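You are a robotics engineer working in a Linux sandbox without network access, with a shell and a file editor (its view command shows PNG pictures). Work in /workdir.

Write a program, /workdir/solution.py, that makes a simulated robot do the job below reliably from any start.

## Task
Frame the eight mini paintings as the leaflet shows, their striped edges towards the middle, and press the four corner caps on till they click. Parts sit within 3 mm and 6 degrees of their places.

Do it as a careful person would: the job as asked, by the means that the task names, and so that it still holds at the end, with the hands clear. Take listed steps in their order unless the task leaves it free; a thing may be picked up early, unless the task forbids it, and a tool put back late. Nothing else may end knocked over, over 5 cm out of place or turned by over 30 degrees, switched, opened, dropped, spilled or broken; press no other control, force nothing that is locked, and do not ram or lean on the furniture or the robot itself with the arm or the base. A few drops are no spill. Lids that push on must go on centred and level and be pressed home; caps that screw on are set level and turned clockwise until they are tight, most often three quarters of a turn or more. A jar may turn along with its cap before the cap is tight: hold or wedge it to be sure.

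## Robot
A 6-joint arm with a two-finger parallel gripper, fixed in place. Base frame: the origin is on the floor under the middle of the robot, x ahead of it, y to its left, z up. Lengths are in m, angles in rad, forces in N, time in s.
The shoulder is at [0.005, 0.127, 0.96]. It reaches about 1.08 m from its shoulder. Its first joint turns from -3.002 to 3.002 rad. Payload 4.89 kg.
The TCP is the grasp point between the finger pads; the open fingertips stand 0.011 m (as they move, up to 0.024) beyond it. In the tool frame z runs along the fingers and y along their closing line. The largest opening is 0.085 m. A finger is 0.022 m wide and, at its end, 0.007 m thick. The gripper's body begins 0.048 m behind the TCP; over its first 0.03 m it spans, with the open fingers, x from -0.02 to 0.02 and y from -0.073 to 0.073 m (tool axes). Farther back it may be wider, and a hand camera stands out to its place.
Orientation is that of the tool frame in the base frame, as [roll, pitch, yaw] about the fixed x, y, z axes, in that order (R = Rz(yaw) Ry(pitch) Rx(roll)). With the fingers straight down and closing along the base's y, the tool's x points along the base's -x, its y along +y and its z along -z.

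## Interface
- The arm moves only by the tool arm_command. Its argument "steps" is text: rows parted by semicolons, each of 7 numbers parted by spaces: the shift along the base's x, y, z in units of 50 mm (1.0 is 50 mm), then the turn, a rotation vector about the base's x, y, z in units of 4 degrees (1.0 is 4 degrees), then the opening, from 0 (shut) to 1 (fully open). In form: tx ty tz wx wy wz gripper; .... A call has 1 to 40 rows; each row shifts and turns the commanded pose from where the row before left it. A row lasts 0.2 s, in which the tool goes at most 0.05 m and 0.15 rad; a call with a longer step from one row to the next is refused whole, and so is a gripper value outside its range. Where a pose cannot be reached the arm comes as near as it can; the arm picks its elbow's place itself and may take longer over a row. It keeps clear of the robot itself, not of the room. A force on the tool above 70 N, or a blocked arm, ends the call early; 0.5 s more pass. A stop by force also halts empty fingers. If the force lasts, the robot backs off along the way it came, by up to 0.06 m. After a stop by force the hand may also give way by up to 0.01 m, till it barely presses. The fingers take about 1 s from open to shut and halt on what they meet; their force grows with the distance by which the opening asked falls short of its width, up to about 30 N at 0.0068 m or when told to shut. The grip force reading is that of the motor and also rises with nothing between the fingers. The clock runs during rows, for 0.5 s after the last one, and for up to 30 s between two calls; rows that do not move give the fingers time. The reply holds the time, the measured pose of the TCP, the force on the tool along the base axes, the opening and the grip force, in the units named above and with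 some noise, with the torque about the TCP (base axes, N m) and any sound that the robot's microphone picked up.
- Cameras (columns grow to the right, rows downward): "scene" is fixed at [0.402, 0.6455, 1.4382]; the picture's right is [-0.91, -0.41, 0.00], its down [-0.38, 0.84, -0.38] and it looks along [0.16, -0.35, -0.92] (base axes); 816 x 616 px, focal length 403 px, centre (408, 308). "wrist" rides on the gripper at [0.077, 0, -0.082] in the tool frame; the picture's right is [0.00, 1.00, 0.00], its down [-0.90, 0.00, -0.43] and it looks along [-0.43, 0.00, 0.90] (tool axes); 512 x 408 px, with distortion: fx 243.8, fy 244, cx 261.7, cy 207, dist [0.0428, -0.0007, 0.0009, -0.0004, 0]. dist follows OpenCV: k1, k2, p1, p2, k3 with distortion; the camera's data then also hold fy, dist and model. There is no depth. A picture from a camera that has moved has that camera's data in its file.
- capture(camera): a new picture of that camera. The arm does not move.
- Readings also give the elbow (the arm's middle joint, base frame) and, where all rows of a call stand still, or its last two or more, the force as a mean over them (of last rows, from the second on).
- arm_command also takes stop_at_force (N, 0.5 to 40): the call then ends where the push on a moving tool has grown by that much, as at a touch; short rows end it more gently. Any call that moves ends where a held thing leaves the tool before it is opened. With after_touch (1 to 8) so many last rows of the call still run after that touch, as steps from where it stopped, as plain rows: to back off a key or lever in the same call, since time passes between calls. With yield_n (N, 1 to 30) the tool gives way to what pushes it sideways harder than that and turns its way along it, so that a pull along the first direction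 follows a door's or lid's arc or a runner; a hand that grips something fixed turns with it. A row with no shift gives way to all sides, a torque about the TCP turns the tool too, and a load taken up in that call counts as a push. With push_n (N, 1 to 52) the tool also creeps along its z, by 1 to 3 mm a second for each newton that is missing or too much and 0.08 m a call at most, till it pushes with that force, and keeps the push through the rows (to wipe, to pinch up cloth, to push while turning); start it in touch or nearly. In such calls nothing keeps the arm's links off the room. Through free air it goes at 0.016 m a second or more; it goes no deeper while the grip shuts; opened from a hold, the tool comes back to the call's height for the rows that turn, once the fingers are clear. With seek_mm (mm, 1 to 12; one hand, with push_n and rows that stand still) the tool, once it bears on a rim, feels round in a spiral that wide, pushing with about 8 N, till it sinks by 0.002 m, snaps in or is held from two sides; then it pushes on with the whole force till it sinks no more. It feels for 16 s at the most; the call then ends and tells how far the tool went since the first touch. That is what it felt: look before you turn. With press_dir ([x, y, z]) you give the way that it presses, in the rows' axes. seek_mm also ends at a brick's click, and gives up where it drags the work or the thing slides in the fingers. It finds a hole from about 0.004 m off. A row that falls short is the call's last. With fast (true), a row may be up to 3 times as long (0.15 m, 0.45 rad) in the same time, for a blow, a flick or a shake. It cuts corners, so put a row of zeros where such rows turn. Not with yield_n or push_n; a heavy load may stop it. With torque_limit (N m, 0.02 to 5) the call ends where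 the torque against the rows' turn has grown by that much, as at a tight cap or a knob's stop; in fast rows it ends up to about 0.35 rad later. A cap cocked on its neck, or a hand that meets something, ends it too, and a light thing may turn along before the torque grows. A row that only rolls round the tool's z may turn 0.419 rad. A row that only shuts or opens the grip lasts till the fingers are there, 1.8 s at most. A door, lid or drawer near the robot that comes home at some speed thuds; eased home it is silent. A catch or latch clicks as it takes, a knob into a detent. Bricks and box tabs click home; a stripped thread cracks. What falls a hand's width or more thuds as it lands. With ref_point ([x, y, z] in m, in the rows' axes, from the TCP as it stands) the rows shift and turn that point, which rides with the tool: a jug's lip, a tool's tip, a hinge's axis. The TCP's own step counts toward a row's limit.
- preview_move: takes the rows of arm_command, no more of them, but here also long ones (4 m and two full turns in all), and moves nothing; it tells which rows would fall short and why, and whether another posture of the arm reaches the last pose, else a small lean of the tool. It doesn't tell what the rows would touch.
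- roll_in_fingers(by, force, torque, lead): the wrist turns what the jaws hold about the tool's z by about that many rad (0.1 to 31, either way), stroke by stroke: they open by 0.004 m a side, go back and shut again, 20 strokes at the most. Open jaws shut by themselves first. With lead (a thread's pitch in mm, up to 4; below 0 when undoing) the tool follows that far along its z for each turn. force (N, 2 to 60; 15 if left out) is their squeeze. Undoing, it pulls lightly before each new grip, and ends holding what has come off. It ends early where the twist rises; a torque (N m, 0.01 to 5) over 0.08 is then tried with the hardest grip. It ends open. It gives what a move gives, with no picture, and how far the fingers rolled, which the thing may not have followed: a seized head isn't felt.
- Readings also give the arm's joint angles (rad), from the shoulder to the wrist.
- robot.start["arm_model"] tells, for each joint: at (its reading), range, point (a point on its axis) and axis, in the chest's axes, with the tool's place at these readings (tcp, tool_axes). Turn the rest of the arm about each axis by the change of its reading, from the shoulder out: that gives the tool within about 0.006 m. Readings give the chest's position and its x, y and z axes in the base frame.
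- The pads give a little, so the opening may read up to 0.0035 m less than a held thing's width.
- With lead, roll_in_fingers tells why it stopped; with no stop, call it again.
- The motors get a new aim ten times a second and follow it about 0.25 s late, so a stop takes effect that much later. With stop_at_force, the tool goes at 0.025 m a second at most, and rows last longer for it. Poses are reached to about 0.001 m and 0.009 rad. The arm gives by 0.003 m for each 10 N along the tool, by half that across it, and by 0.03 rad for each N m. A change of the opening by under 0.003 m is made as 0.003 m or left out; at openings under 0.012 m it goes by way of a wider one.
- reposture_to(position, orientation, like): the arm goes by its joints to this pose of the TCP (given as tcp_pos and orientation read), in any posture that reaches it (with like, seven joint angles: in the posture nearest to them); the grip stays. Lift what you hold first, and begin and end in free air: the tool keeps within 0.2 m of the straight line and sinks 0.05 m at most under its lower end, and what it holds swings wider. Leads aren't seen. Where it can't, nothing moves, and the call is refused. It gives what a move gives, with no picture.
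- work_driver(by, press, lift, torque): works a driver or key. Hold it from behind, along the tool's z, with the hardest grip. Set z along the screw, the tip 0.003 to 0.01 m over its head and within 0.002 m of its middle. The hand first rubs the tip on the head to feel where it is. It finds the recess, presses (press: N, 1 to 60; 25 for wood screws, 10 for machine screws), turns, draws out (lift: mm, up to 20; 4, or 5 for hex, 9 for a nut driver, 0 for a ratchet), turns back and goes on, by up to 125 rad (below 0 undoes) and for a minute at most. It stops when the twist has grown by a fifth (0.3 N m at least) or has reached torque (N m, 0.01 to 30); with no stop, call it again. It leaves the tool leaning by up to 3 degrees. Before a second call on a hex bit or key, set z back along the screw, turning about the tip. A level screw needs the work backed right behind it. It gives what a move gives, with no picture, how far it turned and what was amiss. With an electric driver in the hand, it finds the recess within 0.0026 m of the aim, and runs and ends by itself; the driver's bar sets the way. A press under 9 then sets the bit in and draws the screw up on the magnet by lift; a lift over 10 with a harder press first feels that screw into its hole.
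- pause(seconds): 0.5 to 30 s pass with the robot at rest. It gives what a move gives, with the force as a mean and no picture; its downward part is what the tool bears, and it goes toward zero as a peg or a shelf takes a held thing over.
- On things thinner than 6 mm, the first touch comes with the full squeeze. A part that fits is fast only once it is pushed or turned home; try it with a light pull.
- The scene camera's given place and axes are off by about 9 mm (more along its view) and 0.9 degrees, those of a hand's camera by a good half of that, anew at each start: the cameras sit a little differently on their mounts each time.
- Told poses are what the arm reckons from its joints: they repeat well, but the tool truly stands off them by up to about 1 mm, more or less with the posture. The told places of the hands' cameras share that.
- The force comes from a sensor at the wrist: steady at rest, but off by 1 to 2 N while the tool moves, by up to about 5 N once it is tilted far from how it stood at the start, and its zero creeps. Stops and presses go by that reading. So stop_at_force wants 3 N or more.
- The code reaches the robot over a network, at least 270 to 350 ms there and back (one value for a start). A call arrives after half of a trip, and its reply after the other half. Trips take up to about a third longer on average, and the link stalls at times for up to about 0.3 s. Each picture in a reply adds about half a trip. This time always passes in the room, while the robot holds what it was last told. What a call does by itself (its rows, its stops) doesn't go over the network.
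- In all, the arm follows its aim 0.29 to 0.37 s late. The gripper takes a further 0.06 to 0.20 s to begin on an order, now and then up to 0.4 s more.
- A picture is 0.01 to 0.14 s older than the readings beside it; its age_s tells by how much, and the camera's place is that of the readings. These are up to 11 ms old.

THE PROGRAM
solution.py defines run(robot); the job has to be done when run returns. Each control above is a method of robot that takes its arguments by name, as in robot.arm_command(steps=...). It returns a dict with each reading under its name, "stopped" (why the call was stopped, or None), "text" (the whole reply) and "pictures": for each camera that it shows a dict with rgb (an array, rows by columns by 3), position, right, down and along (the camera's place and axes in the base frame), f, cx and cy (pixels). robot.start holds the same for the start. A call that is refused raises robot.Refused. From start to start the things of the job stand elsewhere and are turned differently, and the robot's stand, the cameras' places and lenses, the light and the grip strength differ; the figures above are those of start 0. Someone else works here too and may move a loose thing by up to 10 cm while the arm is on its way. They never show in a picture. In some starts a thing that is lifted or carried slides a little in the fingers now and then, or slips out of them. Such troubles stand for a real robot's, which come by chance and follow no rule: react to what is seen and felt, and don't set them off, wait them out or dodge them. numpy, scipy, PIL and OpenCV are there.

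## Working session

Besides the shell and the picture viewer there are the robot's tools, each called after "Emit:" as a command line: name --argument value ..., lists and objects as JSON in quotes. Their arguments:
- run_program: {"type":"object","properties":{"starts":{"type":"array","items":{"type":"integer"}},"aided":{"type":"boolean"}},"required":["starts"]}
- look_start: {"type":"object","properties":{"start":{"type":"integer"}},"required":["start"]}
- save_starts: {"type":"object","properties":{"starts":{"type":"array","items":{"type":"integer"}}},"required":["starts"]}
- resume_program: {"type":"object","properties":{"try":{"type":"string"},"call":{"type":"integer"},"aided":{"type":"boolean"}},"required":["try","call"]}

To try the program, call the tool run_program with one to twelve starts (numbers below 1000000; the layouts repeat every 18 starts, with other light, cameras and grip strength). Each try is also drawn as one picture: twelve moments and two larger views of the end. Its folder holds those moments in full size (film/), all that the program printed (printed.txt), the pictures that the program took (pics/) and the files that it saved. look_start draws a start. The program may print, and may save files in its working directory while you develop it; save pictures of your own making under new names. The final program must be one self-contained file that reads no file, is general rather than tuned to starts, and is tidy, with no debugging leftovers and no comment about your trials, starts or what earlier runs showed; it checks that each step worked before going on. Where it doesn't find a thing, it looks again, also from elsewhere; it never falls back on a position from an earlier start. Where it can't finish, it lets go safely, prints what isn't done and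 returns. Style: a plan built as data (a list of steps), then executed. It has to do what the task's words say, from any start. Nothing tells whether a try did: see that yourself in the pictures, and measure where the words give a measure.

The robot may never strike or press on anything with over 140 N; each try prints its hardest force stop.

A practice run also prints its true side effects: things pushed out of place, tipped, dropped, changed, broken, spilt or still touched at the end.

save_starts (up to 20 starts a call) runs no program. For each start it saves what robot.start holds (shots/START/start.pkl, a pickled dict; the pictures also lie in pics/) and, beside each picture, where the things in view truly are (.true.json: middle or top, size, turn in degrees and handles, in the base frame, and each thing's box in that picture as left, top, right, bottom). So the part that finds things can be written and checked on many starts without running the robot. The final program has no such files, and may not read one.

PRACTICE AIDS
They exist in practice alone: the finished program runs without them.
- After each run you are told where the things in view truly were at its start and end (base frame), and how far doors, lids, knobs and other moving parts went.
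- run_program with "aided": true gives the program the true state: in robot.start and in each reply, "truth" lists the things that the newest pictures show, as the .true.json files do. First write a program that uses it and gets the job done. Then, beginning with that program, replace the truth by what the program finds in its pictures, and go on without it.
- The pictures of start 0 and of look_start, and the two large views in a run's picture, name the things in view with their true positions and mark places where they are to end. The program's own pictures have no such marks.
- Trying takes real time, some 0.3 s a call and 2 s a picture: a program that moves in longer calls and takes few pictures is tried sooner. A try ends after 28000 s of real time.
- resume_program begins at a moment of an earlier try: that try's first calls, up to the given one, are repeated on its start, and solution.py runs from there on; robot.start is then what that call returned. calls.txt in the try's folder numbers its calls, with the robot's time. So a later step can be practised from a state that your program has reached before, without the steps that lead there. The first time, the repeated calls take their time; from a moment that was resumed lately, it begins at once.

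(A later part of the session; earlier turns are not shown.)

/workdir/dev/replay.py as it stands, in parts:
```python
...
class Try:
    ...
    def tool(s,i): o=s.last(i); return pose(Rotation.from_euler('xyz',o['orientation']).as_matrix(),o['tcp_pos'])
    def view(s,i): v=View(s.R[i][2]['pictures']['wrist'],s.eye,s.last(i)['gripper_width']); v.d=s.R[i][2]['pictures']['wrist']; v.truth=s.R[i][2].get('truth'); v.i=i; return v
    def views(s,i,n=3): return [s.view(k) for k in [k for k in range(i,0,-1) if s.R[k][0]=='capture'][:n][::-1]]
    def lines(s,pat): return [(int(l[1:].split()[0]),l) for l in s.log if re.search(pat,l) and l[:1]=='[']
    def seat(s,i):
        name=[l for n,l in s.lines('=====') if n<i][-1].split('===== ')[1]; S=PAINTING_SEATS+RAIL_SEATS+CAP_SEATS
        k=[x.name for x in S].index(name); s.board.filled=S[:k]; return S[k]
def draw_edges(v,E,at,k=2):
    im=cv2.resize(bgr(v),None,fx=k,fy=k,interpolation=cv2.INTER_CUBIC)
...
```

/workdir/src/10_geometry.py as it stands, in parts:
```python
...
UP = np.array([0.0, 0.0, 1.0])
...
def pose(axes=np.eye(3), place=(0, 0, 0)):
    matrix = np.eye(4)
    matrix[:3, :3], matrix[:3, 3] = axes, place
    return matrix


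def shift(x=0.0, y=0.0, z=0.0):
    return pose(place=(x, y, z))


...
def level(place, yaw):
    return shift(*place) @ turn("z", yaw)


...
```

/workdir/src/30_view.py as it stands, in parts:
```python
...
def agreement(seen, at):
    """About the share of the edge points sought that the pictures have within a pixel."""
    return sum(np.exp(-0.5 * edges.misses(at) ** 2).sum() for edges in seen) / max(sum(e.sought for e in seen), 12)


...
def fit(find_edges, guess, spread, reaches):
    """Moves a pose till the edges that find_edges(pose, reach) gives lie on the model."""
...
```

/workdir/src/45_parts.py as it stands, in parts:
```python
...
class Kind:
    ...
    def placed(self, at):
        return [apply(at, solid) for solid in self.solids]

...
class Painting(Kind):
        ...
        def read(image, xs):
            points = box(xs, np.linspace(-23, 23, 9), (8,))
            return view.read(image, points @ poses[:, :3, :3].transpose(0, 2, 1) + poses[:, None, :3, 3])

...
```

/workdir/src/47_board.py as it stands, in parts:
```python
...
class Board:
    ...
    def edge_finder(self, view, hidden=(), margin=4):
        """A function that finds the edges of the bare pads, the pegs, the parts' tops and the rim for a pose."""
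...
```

```bash
cd /workdir && cat src/55_ground.py src/60_grasps.py src/80_plan.py
```

```text
# ---------------------------------------------------------------- what is in the way

class Leaflet:
    """The tent-shaped leaflet behind the work, from points on its face."""

    def __init__(self, points, table):
        *rise, base = np.linalg.lstsq(np.c_[points[:, :2], np.ones(len(points))], points[:, 2], rcond=None)[0]
        self.slope, self.table = norm(rise), table
        self.frame = inv(turn("z", heading(rise)) @ shift((table - base) / self.slope))
        local = apply(self.frame, points)
        self.ridge = np.percentile(local[:, 0], 99) + 0.01
        self.sides = np.percentile(local[:, 1], (1, 99)) + (-0.015, 0.015)

    def height(self, points, margin):
        x, y, _ = np.moveaxis(apply(self.frame, points), -1, 0)
        between_sides = (y > self.sides[0] - margin) & (y < self.sides[1] + margin)
        return (self.table + (self.ridge + margin - abs(x - self.ridge)) * self.slope) * between_sides


def spot_leaflet(left, right, board):
    """The largest sloping face in two pictures taken side by side, or None."""
    greys = [view.rgb.mean(2).astype(np.uint8) for view in (left, right)]
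    corners = cv2.goodFeaturesToTrack(greys[0], 500, 0.01, 5, mask=left.open_area(10))
    if corners is None:
        return None
    origins = left.camera[:3, 3], right.camera[:3, 3]
    rays = left.rays(corners[:, 0])
    guesses = right.project(origins[0] + 0.35 * rays).astype(np.float32)
    matches = cv2.calcOpticalFlowPyrLK(*greys, corners[:, 0], guesses, winSize=(13, 13), maxLevel=2,
                                       flags=cv2.OPTFLOW_USE_INITIAL_FLOW)[0]
    points, gaps = map(np.array, zip(*(crossing(origins, pair) for pair in zip(rays, right.rays(matches)))))
    offsets = points - board[:3, 3]
    points = points[(gaps < 0.7 * MM) & (offsets[:, 2] > 0.04) & (norm(offsets[:, :2], axis=1) < 0.56)]
    if len(points) < 25:
        return None
    a, b, c = points[np.random.default_rng(0).integers(len(points), size=(3, 400))]
    normals = unit(np.cross(b - a, c - a))
    faces = (abs(((points - a[:, None]) * normals[:, None]).sum(2)) < 0.005) & (abs(abs(normals[:, 2:]) - 0.5) < 0.3)
    face = points[faces[faces.sum(1).argmax()]]
    return Leaflet(face, board[2, 3] - MAT_THICKNESS) if len(face) >= 25 else None


def disc(cells):
    return cv2.getStructuringElement(cv2.MORPH_ELLIPSE, (cells, cells))


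class Ground:
    """Heights of the table, the mat, the loose things and the board, but for some solids."""

    def __init__(self, area, board, leaflet, without=()):
        self.area, self.leaflet, self.mat = area, leaflet, board.at[2, 3]
        wood = self.area.shows("wood", without=without, instead=1.0) > 0.5
        loose = (self.area.shows(*PART_COLOURS, without=without) > 0.55).astype(np.uint8)
        loose = cv2.morphologyEx(cv2.morphologyEx(loose, cv2.MORPH_CLOSE, disc(5)), cv2.MORPH_OPEN, disc(7))
        bare_table = self.area.shows("wood") < 0.3
        heights = np.where(loose, self.mat + 0.019, self.mat - MAT_THICKNESS * bare_table).astype(np.float32)
        for solid in sorted(board.solids(), key=lambda s: s[:, 2].max()):
            corners = cv2.convexHull(np.round(self.area.cells(solid) * 16).astype(np.int32))
            heights = np.maximum(heights, cv2.fillConvexPoly(0 * heights, corners, solid[:, 2].max(), shift=4))
        self.near = cv2.GaussianBlur(heights, (0, 0), 1.0)
        self.wide = cv2.dilate(heights, disc(21))
        wood = cv2.morphologyEx(wood.astype(np.uint8), cv2.MORPH_CLOSE, disc(11))
        self.room = cv2.distanceTransform(wood * (heights < self.mat + 0.005), cv2.DIST_L2, 5) * self.area.cell

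    def hindrance(self, tool, opening, above=0.06):
        """A cost for the fingers meeting things at this pose; infinite where the arm cannot be."""
        if not (reachable(tool) and reachable(shift(z=above) @ tool)):
            return np.inf
        body, fingers = body_probes(tool), apply(tool, finger_probes(opening))
        gap = (body[:, 2] - np.maximum(self.area.read(self.wide, body), self.mat)).min()
        if gap < 0.004 or self.leaflet and (self.leaflet.height(body, 0.012) > body[:, 2]).any():
            return np.inf
        heights = self.area.read(self.near, fingers)
        if self.leaflet:
            heights = np.maximum(heights, self.leaflet.height(fingers, 0.003))
        overlap = np.maximum(heights - fingers[:, 2], 0) / MM
        return 1.5 * overlap.max() + 3 * overlap.mean() + max(0.03 - gap, 0) / MM / 2

    def free_places(self, kind, axes, count=5):
        """Places on the bare mat for a part turned like this, each with a cost for lack of room."""
        footprint = apply(axes, kind.probes())
        places = self.area.points[::5, ::5][self.room[::5, ::5] > 0.015] - UP * footprint[:, 2].min()
        found = []
        if len(places):
            room = self.area.read(self.room, places[:, None] + footprint).min(1)
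            far = np.maximum(abs(norm((places - FIRST_AXIS)[:, :2], axis=1) - 0.62) - 0.1, 0)
            costs = np.where(room > 0.006, np.maximum(0.045 - room, 0) * 400 + far * 100, np.inf)
            while len(found) < count and np.isfinite(costs.min()):
                found.append((shift(*places[costs.argmin()]) @ axes, costs.min()))
                costs[norm(places - places[costs.argmin()], axis=1) < 0.06] = np.inf
        return found


# ---------------------------------------------------------------- choosing grasps

LEANS = (0, 10, -10, 20, -20, 30, -30, -38, -45, -52)
SLACK = 0.016           # how much wider than a part the fingers open to take it
RELEASE = 0.005         # and to let it go
STAND_OFF = 0.045


@dataclass
class Grasp:
    tool: np.ndarray        # the tool's pose when it grips
    frame: np.ndarray       # at the part's middle: y along the closing line, z through its upper face
    part: np.ndarray        # the part's pose in that frame
    width: float
    cost: float
    square: bool            # whether the part is held truly enough to be fitted straight away


@dataclass
class Move:
    grasp: Grasp
    goal: np.ndarray        # the part's pose when it is let go
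    cost: float
    final: bool = False


def grip_frames(kind, at):
    """Each way to close the fingers across a part: the grasp's frame, the width, the height, the part's pose."""
    upper = np.argmax(abs(at[2, :3]))
    for twist in range(0, 90, 15) if kind is CAP and upper == 2 else (0,):
        part = at @ turn("z", twist)
        z = part[:3, upper] * np.sign(part[2, upper])
        for axis, sign in product(range(3), (1, -1)):
            if axis != upper and kind.size[axis] + SLACK < WIDEST:
                y = sign * part[:3, axis]
                yield pose(np.column_stack([np.cross(y, z), y, z]), at[:3, 3]), kind.size[axis], kind.size[upper], part


def list_grasps(kind, at, ground, shallow=False):
    """The grasps that the arm can make, the cheapest first."""
    grasps = []
    for frame, width, height, part in grip_frames(kind, at):
        bite = 0.007 if shallow else max(kind.bite, 0.4 * height)
        for (offset, cost), lean, skew in product(kind.offsets.items(), LEANS, (0, 12, -12, 24, -24)):
            hand = turn("x", skew) @ turn("y", -lean) @ DOWN @ shift(z=-tip_depth(width))
            corner = apply(hand, finger_probes(width + SLACK * bool(skew)))[:, 2].min()
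            tool = frame @ shift(offset, 0, max(height / 2 - bite, 0.0022 - height / 2 - corner)) @ hand
            cost += ground.hindrance(tool, width + SLACK) + abs(lean) / 4 + abs(skew) + abs(roll_of(tool)) / 90
            if np.isfinite(cost):
                grasps.append(Grasp(tool, frame @ turn("x", skew), inv(frame) @ part, width, cost,
                                    square=not skew and abs(lean) <= 20 and kind.offsets[offset] < 20))
    return sorted(grasps, key=lambda grasp: grasp.cost)


def cheapest(grasps, moves_for):
    best = None
    for grasp in grasps[:40]:
        if best and best.cost < grasp.cost + 3:
            break
        for move in moves_for(grasp):
            if move.cost < (best.cost if best else np.inf):
                best = move
    return best


def tool_for(grasp, goal):
    return goal @ inv(grasp.frame @ grasp.part) @ grasp.tool


def fitting_move(kind, grasps, seat, ground):
    """The best way to take an upright part straight to its seat."""
    def moves_for(grasp):
        for twist in kind.turns:
            goal = seat @ turn("z", twist)
            tool = tool_for(grasp, goal)
            cost = ground.hindrance(tool, grasp.width + RELEASE) + abs(roll_of(tool)) / 90
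            yield Move(grasp, goal, grasp.cost + cost, final=True)

    return cheapest([g for g in grasps if g.square and g.part[2, 2] > 0.9], moves_for)


def parking_move(kind, grasps, ground, tip=np.eye(4)):
    """The best way to set a part down on the bare mat, tipped as given, where it is easy to take again."""
    places = {}

    def moves_for(grasp):
        for yaw in range(0, 360, 20):
            axes = turn("z", yaw) @ tip @ grasp.part
            extent = tuple(abs(grasp.part[:3, :3]).round() @ kind.size), yaw
            if extent not in places:
                places[extent] = ground.free_places(kind, axes)
            for place, cost in places[extent]:
                goal = pose(axes[:3, :3], place[:3, 3])
                tool = tool_for(grasp, goal)
                top_away = unit((place[:3, 3] - FIRST_AXIS) * [1, 1, 0]) @ goal[:3, 2]
                cost += ground.hindrance(tool, grasp.width + RELEASE) + abs(roll_of(tool)) / 90 + 4 * (1 + top_away)
                yield Move(grasp, goal, grasp.cost + cost)

    return cheapest(grasps, moves_for)


def tipping_moves(kind, grasps, ground):
    """Ways to set a part down so that it falls onto a face that brings its top further up."""
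    axis, angle = kind.tipping
    for sign in (1, -1):
        def useful(grasp):
            hand = turn(axis, sign * angle) @ inv(grasp.frame) @ grasp.tool
            return (turn(axis, sign * 90) @ grasp.part)[2, 2] > grasp.part[2, 2] + 0.5 and -0.53 < hand[2, 0] < 0.8

        yield parking_move(kind, list(filter(useful, grasps)), ground, turn(axis, sign * angle))


def choose_move(kind, at, seat, near, whole, parked):
    """Fits the part if it can; else tips it towards upright or brings it out into the open."""
    grasps = list_grasps(kind, at, near)
    if np.argmax(abs(at[2, :3])) == 2 and at[2, 2] > 0:
        moves = [fitting_move(kind, grasps, seat, whole)]
    else:
        moves = tipping_moves(kind, list_grasps(kind, at, near, True) if isinstance(kind, Rail) else grasps, whole)
    best = min(filter(None, moves), key=lambda move: move.cost, default=None)
    if not best or not parked and best.cost > grasps[0].cost + 35:
        best = parking_move(kind, grasps, whole) or best
    if not best:
        raise Trouble(f"the arm has no way to take the {kind.name}")
    return best


# ---------------------------------------------------------------- the plan

ROWS, SIDES = {"far": PEG_X, "near": -PEG_X}, {"left": PEG_Y, "right": -PEG_Y}
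PAINTING_SEATS = [Seat(f"{colour} painting", Painting(colour), level((x, y, BOARD_TOP + 0.008), 0 if x > 0 else 180))
                  for colour, (x, y, _) in zip(PAINTS, PAD_PLACES)]
RAIL_SEATS = [Seat(f"{row} rail", LONG_RAIL, level((x, 0, BOARD_TOP + 0.01), 90)) for row, x in ROWS.items()] + \
             [Seat(f"{side} rail", SHORT_RAIL, level((0, y, BOARD_TOP + 0.01), 0)) for side, y in SIDES.items()]
CAP_SEATS = [Seat(f"{row} {side} cap", CAP, level((x, y, RAIL_TOP + 0.0075), 0))
             for row, x in ROWS.items() for side, y in SIDES.items()]


def build_plan():
    """The job as a list of steps: what is to be done, the method that does it and its arguments."""
    plan = [("find the backing board", Framer.find_board, ()),
            ("find the leaflet", Framer.find_leaflet, ())]
    for parts, seats in (("paintings", PAINTING_SEATS), ("rails", RAIL_SEATS), ("caps", CAP_SEATS)):
        plan.append((f"look for the {parts}", Framer.survey, ()))
        for seat in seats:
            plan.append((f"fit the {seat.name}", Framer.fit_part, (seat,)))
            if seat.kind is CAP:
                plan.append((f"press the {seat.name} till it clicks", Framer.press_cap, (seat,)))
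    return plan


def run(robot):
    framer, plan = Framer(robot), build_plan()
    for done, (_, action, arguments) in enumerate(plan):
        try:
            action(framer, *arguments)
        except (Trouble, Missing) as reason:
            print(f"Stopped: {reason}. Not done: {'; '.join(words for words, _, _ in plan[done:])}.")
            break
    else:
        print("The paintings are framed and all four caps have clicked.")
    framer.stand_clear()
```

```bash
cd /workdir && cat src/70_job.py
```

```text
# ---------------------------------------------------------------- looking and getting about

CRUISE = 0.062          # the hand and its load travel at least this far above the mat
BOARD_GAZES = (Gaze(0.20, 15), Gaze(0.20, 15, bank=28), Gaze(0.17, yaw=90), Gaze(0.16, 10, yaw=155),
               Gaze(0.20, 15, bank=-28), Gaze(0.17, yaw=-90), Gaze(0.16, 10, yaw=-20))


class Workplace:
    """The arm together with what it knows of the table."""

    def __init__(self, robot):
        self.robot, self.arm = robot, Arm(robot)
        self.board = self.leaflet = self.middle = None
        self.overview, self.taken, self.surveys = [], [], 0

    def work_area(self, views, height=0.0):
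        return Map(views, self.middle + (0.08, 0, height), (0.32, 0.64))

    def ground(self, views, without):
        return Ground(self.work_area(views), self.board, self.leaflet, without)

    def lift_needed(self, tool):
        """How far a tool pose has to rise to be clear of everything on the table."""
        arm = self.arm
        points = [body_probes(tool)] + [apply(tool, finger_probes(width)) for width in (arm.width, arm.opening)]
        if arm.held:
            points[2] = apply(tool @ arm.in_hand, arm.held.probes())
        points = np.vstack(points)
        floor = (self.board.at[2, 3] if self.board else MAT_HEIGHT) + CRUISE
        if self.leaflet:
            floor = np.maximum(floor, self.leaflet.height(points, 0.02))
        return max((floor - points[:, 2]).max(), 0.0)

    def travel(self, goal):
        """Goes up and across to the goal, or to the lowest clear pose above it."""
        start = self.arm.tool
        count = int(norm((goal - start)[:3, 3]) / 0.036 + abs(roll_of(goal) - roll_of(start)) / 15) + 1
        way = [between(start, goal, k / count) for k in range(count + 1)]
        lifts = np.array([self.lift_needed(tool) for tool in way])
        lifts[1:-1] = np.max([lifts[:-2], lifts[1:-1], lifts[2:]], 0)
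        way = [between(tool, shift(z=lift) @ tool, 1) for tool, lift in zip(way, lifts)]
        if self.arm.move(*way[:1] * (2 if lifts[0] else 0), *way[1:], rests=1):
            raise Trouble(f"the arm was stopped on its way: {self.arm.reply['stopped']}")

    def look_at(self, target, gazes, yaw=0.0):
        """A picture for each of the gazes that the arm can take."""
        if not self.arm.held:
            self.arm.opening = WIDEST
        views = []
        for gaze in gazes:
            tool = next((t for t in self.arm.viewpoints(target, gaze, yaw) if not self.lift_needed(t)), None)
            if tool is not None:
                self.travel(tool)
                views.append(self.arm.look())
        return views

    def rough_boards(self):
        """Rough poses of the board: from the fixed camera, then from the hand high over the table."""
        yield spot_board(View(self.robot.capture(camera="scene")["pictures"]["scene"], Eye()), MAT_HEIGHT)
        for x, y in product((0.5, 0.7), (0.25, 0.5, 0.0, -0.25)):
            self.travel(shift(x, y, 1.08) @ DOWN)
            yield spot_board(self.arm.look(), MAT_HEIGHT)

    def find_board(self):
        for rough in self.rough_boards():
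            if rough is not None:
                if self.middle is None or norm(rough[:3, 3] - self.middle) > 0.15:
                    self.middle = rough[:3, 3].copy()
                self.travel(shift(*rough[:2, 3], 1.05) @ DOWN)
                closer = spot_board(self.arm.look(), MAT_HEIGHT)
                if closer is not None:
                    board = Board(closer)
                    views = self.look_at(closer[:3, 3] + BOARD_TOP * UP, BOARD_GAZES)
                    if len(views) > 4 and board.calibrate(views):
                        board.balance_colours(views)
                        self.board, self.middle[2] = board, board.at[2, 3]
                        return
        raise Trouble("the backing board was not found")

    def find_leaflet(self):
        for aside in (0.0, 0.12, -0.12):
            views = []
            for y in (aside - 0.025, aside + 0.025):
                self.travel(shift(*self.board.at[:3, 3] + (0.02, y, 0.27)) @ turn("y", -55) @ DOWN)
                views.append(self.arm.look())
            self.leaflet = spot_leaflet(*views, self.board.at)
            if self.leaflet:
                return

    def follow_board(self, views):
        """Updates the board's pose; looks for the board anew where the pictures do not bear it out."""
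        found = self.board.fitted(views, self.board.at, self.arm.load())
        for gaze in (Gaze(0.27, 12), Gaze(0.33, 8, 15), Gaze(0.33, 16, -15)):
            if found.share > 0.5:
                break
            for view in self.look_at(self.board.at[:3, 3], [gaze]):
                rough = spot_board(view, self.board.at[2, 3])
                guesses = [self.board.at] + ([] if rough is None else one_pad_off(rough))
                found = best_fit(self.board.fitted([view], guess, self.arm.load(), (8, 5, 3, 2, 2)) for guess in guesses)
        if found.share < 0.4:
            raise Trouble("the backing board is no longer to be seen")
        self.board.at = found.at

    def survey(self):
        """Takes pictures of the whole work area, each time from other places."""
        rows = ((-0.04, 0.16), (0.0, 0.2), (-0.08, 0.12))[self.surveys % 3]
        columns = np.linspace(-1, 1, 5) * (0.42, 0.46, 0.34)[self.surveys % 3]
        places = [(rows[1], y, 0) for y in columns] + [(rows[0], y, 0) for y in columns[::-1]]
        self.overview = [view for place in places
                         for view in self.look_at(self.middle + place, [Gaze(0.33, 14)])]
        self.taken, self.surveys = [], self.surveys + 1
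        self.follow_board(self.overview)

    def on_table(self, at):
        return not self.leaflet or self.leaflet.height(at[:3, 3], 0) < self.board.at[2, 3] + 0.02

    def spots(self, kind, views, make_map, without, near):
        """Likely places of a part: on the mat, then on top of other things, then from each picture by itself."""
        for group, height in [(views, h) for h in (0.01, 0.028, 0.044)] + [([view], 0.01) for view in views]:
            found = filter(self.on_table, kind.spot(make_map(group, height), without))
            yield from sorted(found, key=lambda spot: norm((spot - near)[:2, 3]))

    def examine(self, kind, rough):
        """Takes close-ups of a place and gives the pose of the part there or nearby, and the pictures."""
        for _ in range(3):
            middle = np.array([*rough[:2, 3], self.board.at[2, 3]])
            views = self.look_at(middle + 0.01 * UP, kind.gazes, kind.facing(rough))
            if len(views) < 2:
                break
            if (abs(apply(inv(self.board.at), middle))[:2] < (PEG_X + 0.02, PEG_Y + 0.02)).all():
                self.follow_board(views)
            half, elsewhere, tries = [kind.size[0] / 2 + 0.13] * 2, [], 0
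            for spot in self.spots(kind, views, lambda group, height: Map(group, middle + height * UP, half),
                                   self.board.lookalikes(kind), rough):
                if norm((spot[:3, 3] - middle)[:2]) > 0.03:
                    elsewhere.append(spot)
                elif tries < 3:
                    found, tries = kind.measure(views, kind.levelled(views, spot)), tries + 1
                    if found.share > 0.6 and not self.board.holds(kind, found.at):
                        return found.at, views
            if not elsewhere:
                break
            rough = elsewhere[0]
        return None

    def locate(self, kind, last_seen, goal):
        """Finds a loose part: where it was last seen, then by the overview, then by new overviews."""
        found = last_seen is not None and self.examine(kind, last_seen)
        for fresh in (False, True, True, True):
            if found:
                break
            if fresh:
                self.survey()
            tried = []
            for spot in self.spots(kind, self.overview, self.work_area, self.board.lookalikes(kind) + self.taken, goal):
                if all(norm(spot[:2, 3] - place) > 0.025 for place in tried):
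                    found = self.examine(kind, spot)
                    tried.append(spot[:2, 3])
                if found or len(tried) == (6 if fresh else 2):
                    break
        if not found:
            raise Missing(f"no loose {kind.name} was found")
        return found


# ---------------------------------------------------------------- handling the parts

ATTEMPTS = 12
PRESS_FORCES = 18, 28, 38, 48, 52


class Framer(Workplace):
    """Picks parts up, puts them in their seats and checks the result."""

    def __init__(self, robot):
        super().__init__(robot)
        self.clicked = set()

    def pick(self, kind, at, grasp):
        arm, tool = self.arm, grasp.tool
        arm.opening = grasp.width + SLACK
        self.travel(tool @ shift(z=-STAND_OFF))
        arm.move(tool @ shift(z=-STAND_OFF), rests=1)
        seen = kind.fitted([arm.look()], at, [0.0003] * 3 + [0.003] * 3, (4, 2))
        if seen.share < 0.4 or norm((seen.at - at)[:3, 3]) > 0.004:
            raise Trouble("it is no longer where it was")
        if arm.move(tool, stride=0.004, stop_at_force=6) and norm((arm.tool - tool)[:3, 3]) > 0.003:
            raise Trouble("the fingers met something above it")
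        arm.grip(0)
        self.taken += kind.placed(at)
        if abs(arm.width - grasp.width) > 0.003:
            arm.grip(grasp.width + SLACK)
            raise Trouble("the fingers did not close squarely on it")
        arm.held, arm.in_hand = kind, inv(tool) @ grasp.frame @ grasp.part
        arm.in_hand[(0, 2), 3] = (inv(arm.tool) @ at)[(0, 2), 3]

    def check_load(self, view):
        """Measures how the part lies in the fingers; it can only slide and swing between the pads."""
        arm = self.arm
        closing = abs(arm.in_hand[1, :3]) > 0.7
        spread = [*np.where(closing, 0.0002, 0.002), *np.where(closing, 0.02, 0.002)]
        if arm.held is CAP:
            spread[:3] = [0.0001] * 3
        seen = arm.held.fitted([view], arm.held_at, spread, (5, 3, 2, 2))
        if seen.share < 0.7:
            guesses = [arm.tool @ shift(x, 0, z) @ turn("y", swing) @ arm.in_hand
                       for x, z, swing in product((-0.005, 0, 0.005), (0, 0.004), (-10, 0, 10))]
            seen = best_fit([arm.held.fitted([view], g, spread, (7, 4, 3, 2)) for g in guesses], seen, 0.08)
        if seen.share < 0.45:
            raise Trouble("it cannot be made out in the fingers")
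        arm.in_hand = inv(arm.tool) @ seen.at

    def let_go(self):
        """Opens the fingers a little and draws them back."""
        arm = self.arm
        arm.held, arm.opening = None, min(arm.width + RELEASE, WIDEST)
        arm.move(shift(z=abs(arm.tool[2, 1]) * RELEASE / 2) @ arm.tool, rests=4)
        arm.move(arm.tool @ shift(z=-0.015), stride=0.005)
        self.travel(arm.tool @ shift(z=-0.01))

    def set_down(self, goal):
        arm = self.arm
        tool = goal @ inv(arm.in_hand)
        self.travel(tool)
        if not arm.move(shift(z=0.006) @ tool, stride=0.005, stop_at_force=6):
            arm.sink(tool[2, 3] - 0.0005, stride=0.001, force=4)
        self.let_go()

    def insert(self, seat, goal):
        arm, kind = self.arm, seat.kind
        on_board, tool = inv(self.board.at) @ goal, goal @ inv(arm.in_hand)
        if kind is CAP:
            for place in self.board.way_round(arm.held_at[:3, 3], goal[:3, 3]):
                self.travel(tool_at(place, tool[:3, 2], roll_of(tool)))
        for _ in range(4):
            self.travel(tool)
            view = arm.look()
            self.check_load(view)
            self.follow_board([view])
            tool = self.board.at @ on_board @ inv(arm.in_hand)
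            if norm((arm.tool - tool)[:2, 3]) > 0.008:
                continue
            arm.settle(shift(z=kind.entry + 0.004) @ tool)
            clicks = arm.clicks
            arm.sink(tool[2, 3] - 0.002, stride=0.0024, force=12)
            if arm.clicks > clicks:
                self.clicked.add(seat)
            if arm.clicks > clicks or (arm.tool - tool)[2, 3] < 0.003:
                return self.let_go()
            arm.move(shift(z=kind.entry + 0.006) @ arm.tool, stride=0.004)
        raise Trouble("it does not go into its seat")

    def looks_seated(self, seat, views):
        kind, at = seat.kind, self.board.at @ seat.at
        seen = kind.fitted(views, at, LOOSE, (4, 3, 2, 2))
        miss = as_step(inv(at) @ seen.at)
        print("  sits", seat.name, miss[:3] * 1000, np.degrees(miss[3:]), round(seen.share, 2), kind.right_way(views, seen.at))
        return (seen.share > 0.5 and norm(miss[:3]) < 0.0025 and kind.right_way(views, seen.at)
                and norm(miss[4:]) * kind.size[0] / 2 < 0.0025 and abs(miss[3]) * kind.size[1] / 2 < 0.0025)

    def sits(self, seat):
        """Takes close-ups of a seat and notes whether its part lies in it."""
        kind, at = seat.kind, self.board.at @ seat.at
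        if seat not in self.board.filled:
            self.board.filled.append(seat)
        for gazes in (kind.gazes[::2], kind.gazes[1:]):
            views = self.look_at((self.board.at @ seat.at)[:3, 3], gazes, kind.facing(at))
            self.follow_board(views)
            if self.looks_seated(seat, views):
                return True
        self.board.filled.remove(seat)
        return False

    def fit_part(self, seat, last_seen=None):
        """Brings a loose part into a seat, if need be by way of the mat."""
        kind, parked = seat.kind, False
        for _ in range(ATTEMPTS):
            try:
                if last_seen is not None and norm((self.board.at @ seat.at - last_seen)[:2, 3]) < 0.01 and self.sits(seat):
                    return
                last_seen, views = self.locate(kind, last_seen, self.board.at @ seat.at)
                itself = kind.placed(last_seen)
                move = choose_move(kind, last_seen, self.board.at @ seat.at, self.ground(views, itself),
                                   self.ground(self.overview, self.taken + itself), parked)
                self.pick(kind, last_seen, move.grasp)
                if move.final:
                    self.insert(seat, move.goal)
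                    last_seen = self.board.at @ seat.at
                else:
                    self.set_down(move.goal)
                    last_seen = move.goal
                parked = not move.final
            except Trouble as trouble:
                print(f"Trying the {seat.name} again: {trouble}.")
                last_seen = self.recover(trouble, last_seen)
        raise Trouble(f"the {seat.name} could not be fitted")

    def recover(self, trouble, taken_from):
        """Empties the hand and tells where the part was last."""
        if self.arm.held:
            try:
                self.set_down(taken_from)
            except Trouble as further:
                trouble = further
                self.let_go()
        return taken_from if trouble.lost_at is None else trouble.lost_at

    def press_cap(self, seat):
        """Presses on a cap with the shut fingertips, harder and harder till it clicks."""
        arm = self.arm
        for _ in range(3):
            if seat in self.clicked:
                return
            top = (self.board.at @ seat.at)[:3, 3] + UP * (CAP.size[2] / 2 + tip_depth(0))
            arm.opening = 0.0
            self.travel(tool_at(top + 0.012 * UP, -UP, 0))
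            arm.grip(0)
            clicks = arm.clicks
            if arm.sink(top[2] - 0.003, stride=0.002, force=4) and arm.tool[2, 3] < top[2] + 0.005:
                for force in PRESS_FORCES:
                    if arm.clicks == clicks:
                        arm.run([], rests=5, push_n=force)
            if arm.clicks > clicks:
                self.clicked.add(seat)
            arm.move(shift(z=0.03) @ arm.tool, stride=0.006)
            if not self.sits(seat):
                self.fit_part(seat, self.board.at @ seat.at)
        if seat not in self.clicked:
            raise Trouble(f"the {seat.name} does not click")

    def stand_clear(self):
        self.travel(tool_at(self.arm.tool[:3, 3] * [0.9, 0.9, 0] + 1.02 * UP, -UP, 0))
        self.arm.grip(WIDEST)
```

```bash
cd /workdir && cat dev/trace.py dev/replay.py dev/lib.py dev/rec.py dev/sum.sh dev/e4.py dev/e5.py dev/e6.py tmp/t7.py; ls runs
```

```text
# ---- development tracing
import pickle, builtins, traceback, time as _time
np.set_printoptions(precision=2,suppress=True,linewidth=220)
_log=open('log.txt','w'); _state={'n':0,'t':0,'k':0}
def print(*a,**k): builtins.print('[%d %.0fs]'%(_state['n'],_state['t']),*a,file=_log,flush=True)
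def _p(at): return '(%.4f %.4f %.4f yaw %.1f tilt %.1f)'%(*at[:3,3],heading(at[:3,0]),angle_between(at[:3,2],UP))
def _d(a,b):
    m=as_step(inv(a)@b); return '%s mm %s deg'%(m[:3]*1000,np.degrees(m[3:]))
def _overlay(v,solids,at,size=300):
    px=np.clip(v.project(np.vstack([apply(at,s) for s in solids])),0,[512,408]); c=(px.max(0)+px.min(0))/2; h=(px.max(0)-px.min(0)).max()/2*1.15+25
    k=size/2/h; A=np.array([[k,0,size/2-k*c[0]],[0,k,size/2-k*c[1]]])
    im=cv2.warpAffine(np.clip(v.rgb[...,::-1],0,255).astype(np.uint8),A,(size,size),flags=cv2.INTER_CUBIC)
    for p in v.project(apply(at,outline(v,at,solids,max(1.5,4/k)).points)):
        cv2.circle(im,tuple(np.round((A@[*p,1])*16).astype(int)),8,(0,255,0),-1,cv2.LINE_AA,4)
    return im
def _save(name,views,solids,at):
    ims=[_overlay(v,solids,at) for v in views]; cv2.putText(ims[0],'%d %s'%(_state['n'],name),(2,12),0,.45,(255,255,0),1)
    cv2.imwrite('dbg_%04d_%s.jpg'%(_state['n'],name),np.hstack(ims))
class _Rec:
    def __init__(s,r):
        s.r=r; s.start=r.start; s.Refused=r.Refused; s.f=open('rec.pkl','wb'); pickle.dump(('start',{},dict(r.start)),s.f)
    def __getattr__(s,name):
        def call(**k):
            o=getattr(s.r,name)(**k); _state['n']+=1; _state['t']=o.get('time',_state['t']); _state['truth']=o.get('truth',[])
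            pickle.dump((name,k,dict(o)),s.f); s.f.flush()
            extra={a:b for a,b in o.items() if a not in('time','tcp_pos','orientation','contact_force','torque','gripper_width','grip_force','stopped','text','pictures','joint angles','elbow','chest position','chest axes','truth','mean force') and not a.startswith('joints allow')}
            if name!='capture' and (o['stopped'] or extra or k.get('stop_at_force',0)>6 or 'push_n' in k or norm(o['contact_force'])>6):
                print('   ',{a:b for a,b in k.items() if a!='steps'},o['tcp_pos'],'F',o['contact_force'],'T',o['torque'],'w',o['gripper_width'],str(o['stopped'])[:42],o.get('heard',''),o.get('mean force',''))
            return o
        return call
def _wrap(cls,name,after=None,before=None):
    f=getattr(cls,name) if cls else globals()[name]
    def g(*a,**k):
        b=before(*a,**k) if before else None
        r=f(*a,**k)
        if after: after(r,b,*a,**k)
        return r
    setattr(cls,name,g) if cls else globals().__setitem__(name,g)
for _c in (Painting,Rail,Cap):
    _wrap(_c,'measure',lambda r,b,s,v,ro:(print('  measure',s.name,_p(r.at),'share %.2f'%r.share,_truth(s,r.at)),_save('measure',v,s.solids,r.at)))
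_wrap(Kind,'fitted',lambda r,b,s,v,g,*a,**k:_state.update(last=(r,s,v,g)))
_wrap(Board,'fitted',lambda r,b,s,v,g,*a,**k:(print('  board',_d(s.at,r.at),'share %.2f'%r.share,len(v))))
_wrap(Board,'calibrate',lambda r,b,s,v:print('calibrate',r,_p(s.at),_d(np.eye(4),v[0].eye.fix),v[0].eye.zoom))
_wrap(None,'spot_leaflet',lambda r,b,*a:print('leaflet',r and (_p(inv(r.frame)),r.slope,r.ridge,r.sides)))
_wrap(Workplace,'survey',None,lambda s:print('survey'))
_wrap(Workplace,'examine',None,lambda s,k,r,*a:print(' examine',k.name,_p(r)))
def _mv(r,b,*a):
    g=r.grasp; h=inv(g.frame)@g.tool
    print('  move final',r.final,'cost %.1f/%.1f'%(g.cost,r.cost),'lean %.0f'%np.degrees(np.arcsin(-h[2,0])),'tcp',h[:3,3]*1000,'roll %.0f/%.0f'%(roll_of(g.tool),roll_of(tool_for(g,r.goal))),'tooltilt %.0f/%.0f'%(angle_between(g.tool[:3,2],-UP),angle_between(tool_for(g,r.goal)[:3,2],-UP)),'goal',_p(r.goal),'cpu %.1f'%(_time.process_time()-b))
_wrap(None,'choose_move',_mv,lambda *a:_time.process_time())
def _truth(kind,at):
    key={'Painting':'mini painting','Cap':'corner cap'}.get(type(kind).__name__) or kind.name.replace(' ',' frame ')
    c=[t for t in _state.get('truth',[]) if t['name']==key]
    if not c: return ''
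    t=min(c,key=lambda t:norm(t['centre']-at[:3,3])); e=t['centre']-at[:3,3]
    return '' if norm(e)>0.03 else 'TRUE-est %s yaw %.1f tilt %s'%(e*1000,wrap(t['yaw']-heading(at[:3,0]),90),t['tilt'])
def _pk(r,b,*a):
    f,s,v,g=_state['last']; print('  picked; precheck %.1f mm'%(norm((g-f.at)[:3,3])*1000),'share %.2f'%f.share,'w %.4f'%a[0].arm.width)
_wrap(Framer,'pick',_pk)
def _cl(r,b,s,v):
    s=s.arm; m=as_step(s.in_hand@inv(b)); print('  in hand',(s.in_hand-b)[:3,3]*1000,np.degrees(m[3:]),'share %.2f prior %.2f'%(s.held.fitted([v],s.held_at,[0]*6,()).share,s.held.fitted([v],s.tool@b,[0]*6,()).share),'toolx',s.tool[:2,0],_truth(s.held,s.tool@b)); _save('hand',[v],s.held.solids,s.held_at)
_wrap(Framer,'check_load',_cl,lambda s,v:s.arm.in_hand.copy())
_wrap(Framer,'fit_part',None,lambda s,st,*a:print('=====',st.name))
_wrap(Framer,'let_go',None,lambda s,*a:s.arm.held and print('  let go at',(inv(s.board.at)@s.arm.held_at)[:3,3]*1000))
_wrap(Arm,'settle',lambda r,b,s,g:print('  settled after',_state['n']-b,_d(g,s.tool)),lambda *a:_state['n'])
_run=run
def run(robot):
    try: _run(_Rec(robot))
    except Exception: print(traceback.format_exc()); builtins.print('EXC',traceback.format_exc()[-300:])
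    print('cpu',_time.process_time())
# exec after lib.py: rebuild eye/board from a try's records
exec(open('/workdir/dev/rec.py').read())
import re
class Try:
    def __init__(s,folder):
        s.folder=glob.glob('/workdir/runs/'+folder)[0]; s.R=records(s.folder); s.log=open(s.folder+'/log.txt').read().split('\n'); s.eye=Eye()
        l=[x for x in s.log if 'calibrate True' in x][0]; n=int(l[1:].split()[0]); m=re.search(r'\((\S+) (\S+) (\S+) yaw (\S+)',l)
        s.board=Board(level([float(m[k]) for k in (1,2,3)],float(m[4])))
        idx=[i for i in range(n,0,-1) if s.R[i][0]=='capture'][:7][::-1]
        s.eye.mount=inv(s.tool(idx[0]))@s.view(idx[0]).told
        f=[float(x) for g in re.findall(r'\[([^\]]*)\]',l)[1:3] for x in g.split()]
        s.eye.fix=nudge(np.r_[np.array(f[:3])/1000,np.radians(f[3:])]); s.eye.zoom=float(l.split()[-1]); s.cal=idx
        s.board.balance_colours([s.view(i) for i in idx])
    def last(s,i): return next(s.R[k][2] for k in range(i,-1,-1) if 'tcp_pos' in s.R[k][2])
    def tool(s,i): o=s.last(i); return pose(Rotation.from_euler('xyz',o['orientation']).as_matrix(),o['tcp_pos'])
    def view(s,i): v=View(s.R[i][2]['pictures']['wrist'],s.eye,s.last(i)['gripper_width']); v.d=s.R[i][2]['pictures']['wrist']; v.truth=s.R[i][2].get('truth'); v.i=i; return v
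    def views(s,i,n=3): return [s.view(k) for k in [k for k in range(i,0,-1) if s.R[k][0]=='capture'][:n][::-1]]
    def lines(s,pat): return [(int(l[1:].split()[0]),l) for l in s.log if re.search(pat,l) and l[:1]=='[']
    def seat(s,i):
        name=[l for n,l in s.lines('=====') if n<i][-1].split('===== ')[1]; S=PAINTING_SEATS+RAIL_SEATS+CAP_SEATS
        k=[x.name for x in S].index(name); s.board.filled=S[:k]; return S[k]
def draw_edges(v,E,at,k=2):
    im=cv2.resize(bgr(v),None,fx=k,fy=k,interpolation=cv2.INTER_CUBIC)
    for e in E:
        for p,m in zip(e.found,e.misses(at)): cv2.circle(im,tuple(np.round(((p+.5)*k-.5)*16).astype(int)),24,(0,255,0) if abs(m)<.7 else (0,0,255) if m>0 else (255,0,0),-1,cv2.LINE_AA,4)
    return im
import glob,pickle,sys,time,os
for _f in sorted(glob.glob('/workdir/src/*.py')): exec(compile(open(_f).read(),_f,'exec'))
np.set_printoptions(precision=2,suppress=True,linewidth=200)
def load(f,eye):
    d=pickle.load(open(f,'rb')); v=View(d,eye,d.get('w')); v.d=d; v.name=f
    if eye.mount is None: eye.mount=inv(pose(d['R'],d['p']))@v.told
    return v
def mont(ims,cols,out='/workdir/tmp/a.png'):
    h=max(i.shape[0] for i in ims); w=max(i.shape[1] for i in ims)
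    ims=[cv2.copyMakeBorder(np.ascontiguousarray(i),0,h-i.shape[0],0,w-i.shape[1],0) for i in ims]
    while len(ims)%cols: ims.append(ims[0]*0)
    cv2.imwrite(out,np.vstack([np.hstack(ims[i:i+cols]) for i in range(0,len(ims),cols)]))
def bgr(v): return np.ascontiguousarray(v.d['rgb'][:,:,::-1])
NAMES='blue teal green yellow purple pink red orange'.split()
def dataset(s):
    fix,mount,zoom,B=pickle.load(open(f'/workdir/data/cal{s}.pk','rb'))
    e=Eye(fix,mount,zoom); Board(B).balance_colours([load(f'/workdir/data/{s}/k{i}.pkl',e) for i in range(5)])
    return e,B,pickle.load(open(f'/workdir/data/{s}/truth.pkl','rb'))
def col(v,X):
    uv=v.project(X); ok=sample(v.clear,uv,cv2.INTER_NEAREST)>0
    return sample(v.rgb,uv)[ok]
def overlay(v,kind,at,size=240,text='',rgb=None):
    px=v.project(np.vstack(kind.placed(at))); c=(px.max(0)+px.min(0))/2; h=(px.max(0)-px.min(0)).max()/2*1.15+8
    k=size/2/h; A=np.array([[k,0,size/2-k*c[0]],[0,k,size/2-k*c[1]]])
    im=cv2.warpAffine(np.clip(v.rgb[...,::-1],0,255).astype(np.uint8),A,(size,size),flags=cv2.INTER_CUBIC)
    for p in v.project(apply(at,outline(v,at,kind.solids,max(1.5,4/k)).points)):
        cv2.circle(im,tuple(np.round((A@[*p,1])*16).astype(int)),8,(0,255,0),-1,cv2.LINE_AA,4)
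    cv2.putText(im,text,(2,12),0,.42,(255,255,0),1); return im
import pickle
def records(folder):
    f=open(folder+'/rec.pkl','rb'); out=[]
    while True:
        try: out.append(pickle.load(f))
        except EOFError: return out
#!/bin/bash
for d in "$@"; do echo "## $d"; grep -E "Trying|Stopped:|framed|Error|Traceback|calibrate False|leaflet None" $d/log.txt | cut -c1-150; done

def run(robot):
    arm=Arm.__new__(Arm); arm.robot=robot; arm.eye=Eye(); arm.note(robot.pause(seconds=0.5)); arm.opening=0.0
    def show(tag):
        r=arm.reply; print(tag,r['time'],r['tcp_pos'],r['contact_force'],r.get('mean force'),r['gripper_width'],[l for l in r['text'].split('\n')[12:]])
    arm.move(shift(z=0.03)@arm.tool); arm.grip(0)
    def at(x,y,z): return shift(x,y,z+0.024)@DOWN
    x,y=0.507,0.140
    arm.move(at(x,y,0.86),at(x,y,0.81),rests=2); show('hover')
    arm.move(at(x,y,0.795),stride=0.001,stop_at_force=4); show('touch')
    z0=arm.tool[2,3]
    for k in range(9):
        arm.note(robot.arm_command(steps='0 0 -0.03 0 0 0 0;0 0 0 0 0 0 0;0 0 0 0 0 0 0;0 0 0 0 0 0 0')); show('step')
    arm.move(at(x,y,0.81),stride=0.004,rests=2)
    arm.move(at(x,y,0.795),stride=0.001,stop_at_force=4); show('touch')
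    arm.move(at(x,y,0.83))
    x,y=0.675,0.142
    arm.move(at(x,y,0.83),at(x,y,0.81),rests=2); show('hover')
    arm.move(at(x,y,0.795),stride=0.001,stop_at_force=4); show('touch')
    for n in (15,30,48):
        arm.run([],rests=4,push_n=n); show('push%d'%n)
    arm.move(at(x,y,0.81),stride=0.004,rests=2)
    arm.move(at(x,y,0.795),stride=0.001,stop_at_force=4); show('touch')
    arm.move(at(x,y,0.83))
    x,y=0.503,0.44
    arm.move(at(x,y,0.83),at(x,y,0.81),rests=2); show('hover')
    arm.move(at(x,y,0.78),stride=0.001,stop_at_force=40); show('press')
    arm.move(at(x,y,0.83))

def run(robot):
    import pickle
    arm=Arm(robot); out=[]
    arm.move(shift(0.62,0.39,0.90)@turn('z',25)@DOWN,rests=2)
    def go(tag,rows):
        r=robot.arm_command(steps=';'.join(' '.join('%.5f'%v for v in [*(np.array(w[:3])/50),*(np.array(w[3:])/4),1]) for w in rows)); out.append((tag,np.sum(rows,0),r['tcp_pos'],r['orientation'],r['joint angles']))
    go('start',[[0]*6])
    for ax in range(6):
        for k in range(16):
            d=np.zeros(6); d[ax]=0.25 if ax<3 else 0.1
            go('ax%d'%ax,[d+[0,0,4,0,0,0],[0,0,-4,0,0,0],[0]*6])
    for ax in (0,5):
        for k in range(16):
            d=np.zeros(6); d[ax]=-0.25 if ax<3 else -0.1
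            go('plain%d'%ax,[d,[0]*6])
    for ax in (0,5):
        for k in range(16):
            d=np.zeros(6); d[ax]=0.25 if ax<3 else 0.1
            b=np.array([4,4,4,1.5,1.5,1.5])
            go('big%d'%ax,[d+b,-b,[0]*6])
    pickle.dump(out,open('out.pkl','wb'))

def run(robot):
    arm=Arm.__new__(Arm); arm.robot=robot; arm.eye=Eye(); arm.held=None; arm.clicks=0; arm.note(robot.pause(seconds=0.5)); arm.opening=0.0
    t0=arm.tool.copy(); log=open('log.txt','w')
    def show(tag):
        r=robot.pause(seconds=0.5); print(tag,((arm.tool-t0)[:3,3]*1000+[0,0,22]).round(1),r['contact_force'],r['torque'],file=log)
    show('hover')
    arm.sink(0.797,0.0015,4); show('touch')
    for dx,dy in ((0,-2),(2,0),(-4,0),(2,0),(0,2)):
        arm.move(shift(dx*MM,dy*MM)@arm.tool,stride=0.0005,push_n=4); show('wig %d %d'%(dx,dy))
    arm.sink(0.797,0.0015,8); show('sink')
    arm.grip(0.026); show('open')
    arm.move(shift(z=0.06)@arm.tool)
exec(open('/workdir/dev/lib.py').read()); exec(open('/workdir/dev/replay.py').read())
rng=np.random.default_rng(0)
for f in sys.argv[1:]:
    T=Try(f); ref=T.board.at.copy(); rows=[]
    for n,l in T.lines('in hand|  sits'):
        seat=T.seat(n); hid=()
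        if 'sits' in l: T.board.filled.append(seat); V=T.views(n,2)
        else:
            V=[T.view(n)]; key={'Painting':'mini painting','Cap':'corner cap'}.get(type(seat.kind).__name__) or seat.kind.name.replace(' ',' frame ')
            c=[t for t in V[0].truth if t['name']==key]; t=min(c,key=lambda t:norm(t['centre']-V[0].tool[:3,3])) if c else None
            c=t['centre'] if t and norm(t['centre']-V[0].tool[:3,3])<.1 else V[0].tool[:3,3]-.021*UP
            hid=seat.kind.placed(pose((ref@seat.at)[:3,:3],c))
        g=ref@level([*rng.normal(0,.001,2),0],rng.normal(0,.3)); r=T.board.fitted(V,g,hid)
        w=[T.board.fitted(V,ref@shift(*d),hid).share for d in ((0,rng.uniform(.012,.1)),(rng.uniform(.012,.06),0),rng.uniform(-.07,.07,2))]
        rows.append([n,'sits' in l,*((r.at@seat.at-ref@seat.at)[:2,3]*1000),heading(r.at[:3,0])-heading(ref[:3,0]),r.share,max(w)])
    R=np.array(rows); print(f,len(R),'mean',R[:,2:5].mean(0),'std',R[:,2:5].std(0),'share pct',np.percentile(R[:,5],(0,5,20,50)),'wrong',np.percentile(R[:,6],(50,95,100)))
    print(R[(np.abs(R[:,2:4]-np.median(R[:,2:4],0)).max(1)>1)|(R[:,5]<.13)][:8])
002_start1
003_start0
004_start0
005_start0
005_start1
005_start2
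005_start3
005_start4
005_start5
005_start6
005_start7
005_start8
006_start10
006_start11
006_start12
006_start13
006_start14
006_start15
006_start16
006_start17
006_start9
007_start19
007_start20
007_start23
007_start24
007_start27
007_start29
007_start30
007_start32
007_start35
008_start4
009_start4
010_start0
011_start36
011_start37
011_start38
011_start39
011_start41
011_start42
012_start42
```

```bash
cd /workdir && cat > tmp/t7.py <<'EOF'
exec(open('/workdir/dev/lib.py').read()); exec(open('/workdir/dev/replay.py').read())
rng=np.random.default_rng(0)
def both(B,views,guess,hidden):
    finders=[B.edge_finder(v,hidden) for v in views]
    def edges(at,reach): return [f for fi in finders for f in fi(at,reach)]
    at=fit(edges,guess,[0.003,0.003,0,0,0,0.02],(4,3,2,2))
    here,*beside=(agreement(edges(p,2),p) for p in (at,at@shift(x=0.007),at@shift(y=0.007)))
    return at,here,here-max(beside)
G=[];W=[]
for f in sys.argv[1:]:
    T=Try(f); ref=T.board.at.copy()
    for n,l in T.lines('in hand|  sits'):
        seat=T.seat(n); hid=()
        if 'sits' in l: T.board.filled.append(seat); V=T.views(n,2)
        else:
            V=[T.view(n)]; key={'Painting':'mini painting','Cap':'corner cap'}.get(type(seat.kind).__name__) or seat.kind.name.replace(' ',' frame ')
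            c=[t for t in V[0].truth if t['name']==key]; t=min(c,key=lambda t:norm(t['centre']-V[0].tool[:3,3])) if c else None
            c=t['centre'] if t and norm(t['centre']-V[0].tool[:3,3])<.1 else V[0].tool[:3,3]-.021*UP
            hid=seat.kind.placed(pose((ref@seat.at)[:3,:3],c))
        k={'Painting':0,'Rail':1,'Cap':2}[type(seat.kind).__name__]
        g=ref@level([*rng.normal(0,.001,2),0],rng.normal(0,.3)); r=both(T.board,V,g,hid); G.append(['sits' in l,k,r[1],r[2]])
        for d in ((0,rng.uniform(.012,.1)),(rng.uniform(.012,.06),0),rng.uniform(-.07,.07,2),rng.normal(0,.008,2)):
            r=both(T.board,V,ref@level([*d,0],rng.normal(0,3)),hid)
            if norm((r[0]@seat.at-ref@seat.at)[:2,3])>.002: W.append(['sits' in l,k,r[1],r[2]])
np.savez('/workdir/tmp/gw.npz',G=G,W=W)
G=np.array(G);W=np.array(W)
im=np.full((600,1200,3),255,np.uint8)
for A,c in ((W,(0,0,255)),(G,(0,160,0))):
    for s,k,a,b in A: cv2.putText(im,'prc'[int(k)],(int(600*s+a*600),int(500-b*900)),0,.4,c,1)
for s in (0,1):
    for a in np.arange(0,1,.1): cv2.putText(im,'%.1f'%a,(int(600*s+a*600),595),0,.4,(0,0,0),1)
    for b in np.arange(0,.55,.1): cv2.putText(im,'%.1f'%b,(600*s,int(500-b*900)),0,.4,(0,0,0),1)
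cv2.imwrite('/workdir/tmp/a.png',im)
EOF
time python3 tmp/t7.py 011_start37 011_start38 011_start41
```

```text
real	0m58.571s
user	0m57.533s
sys	0m0.408s
```

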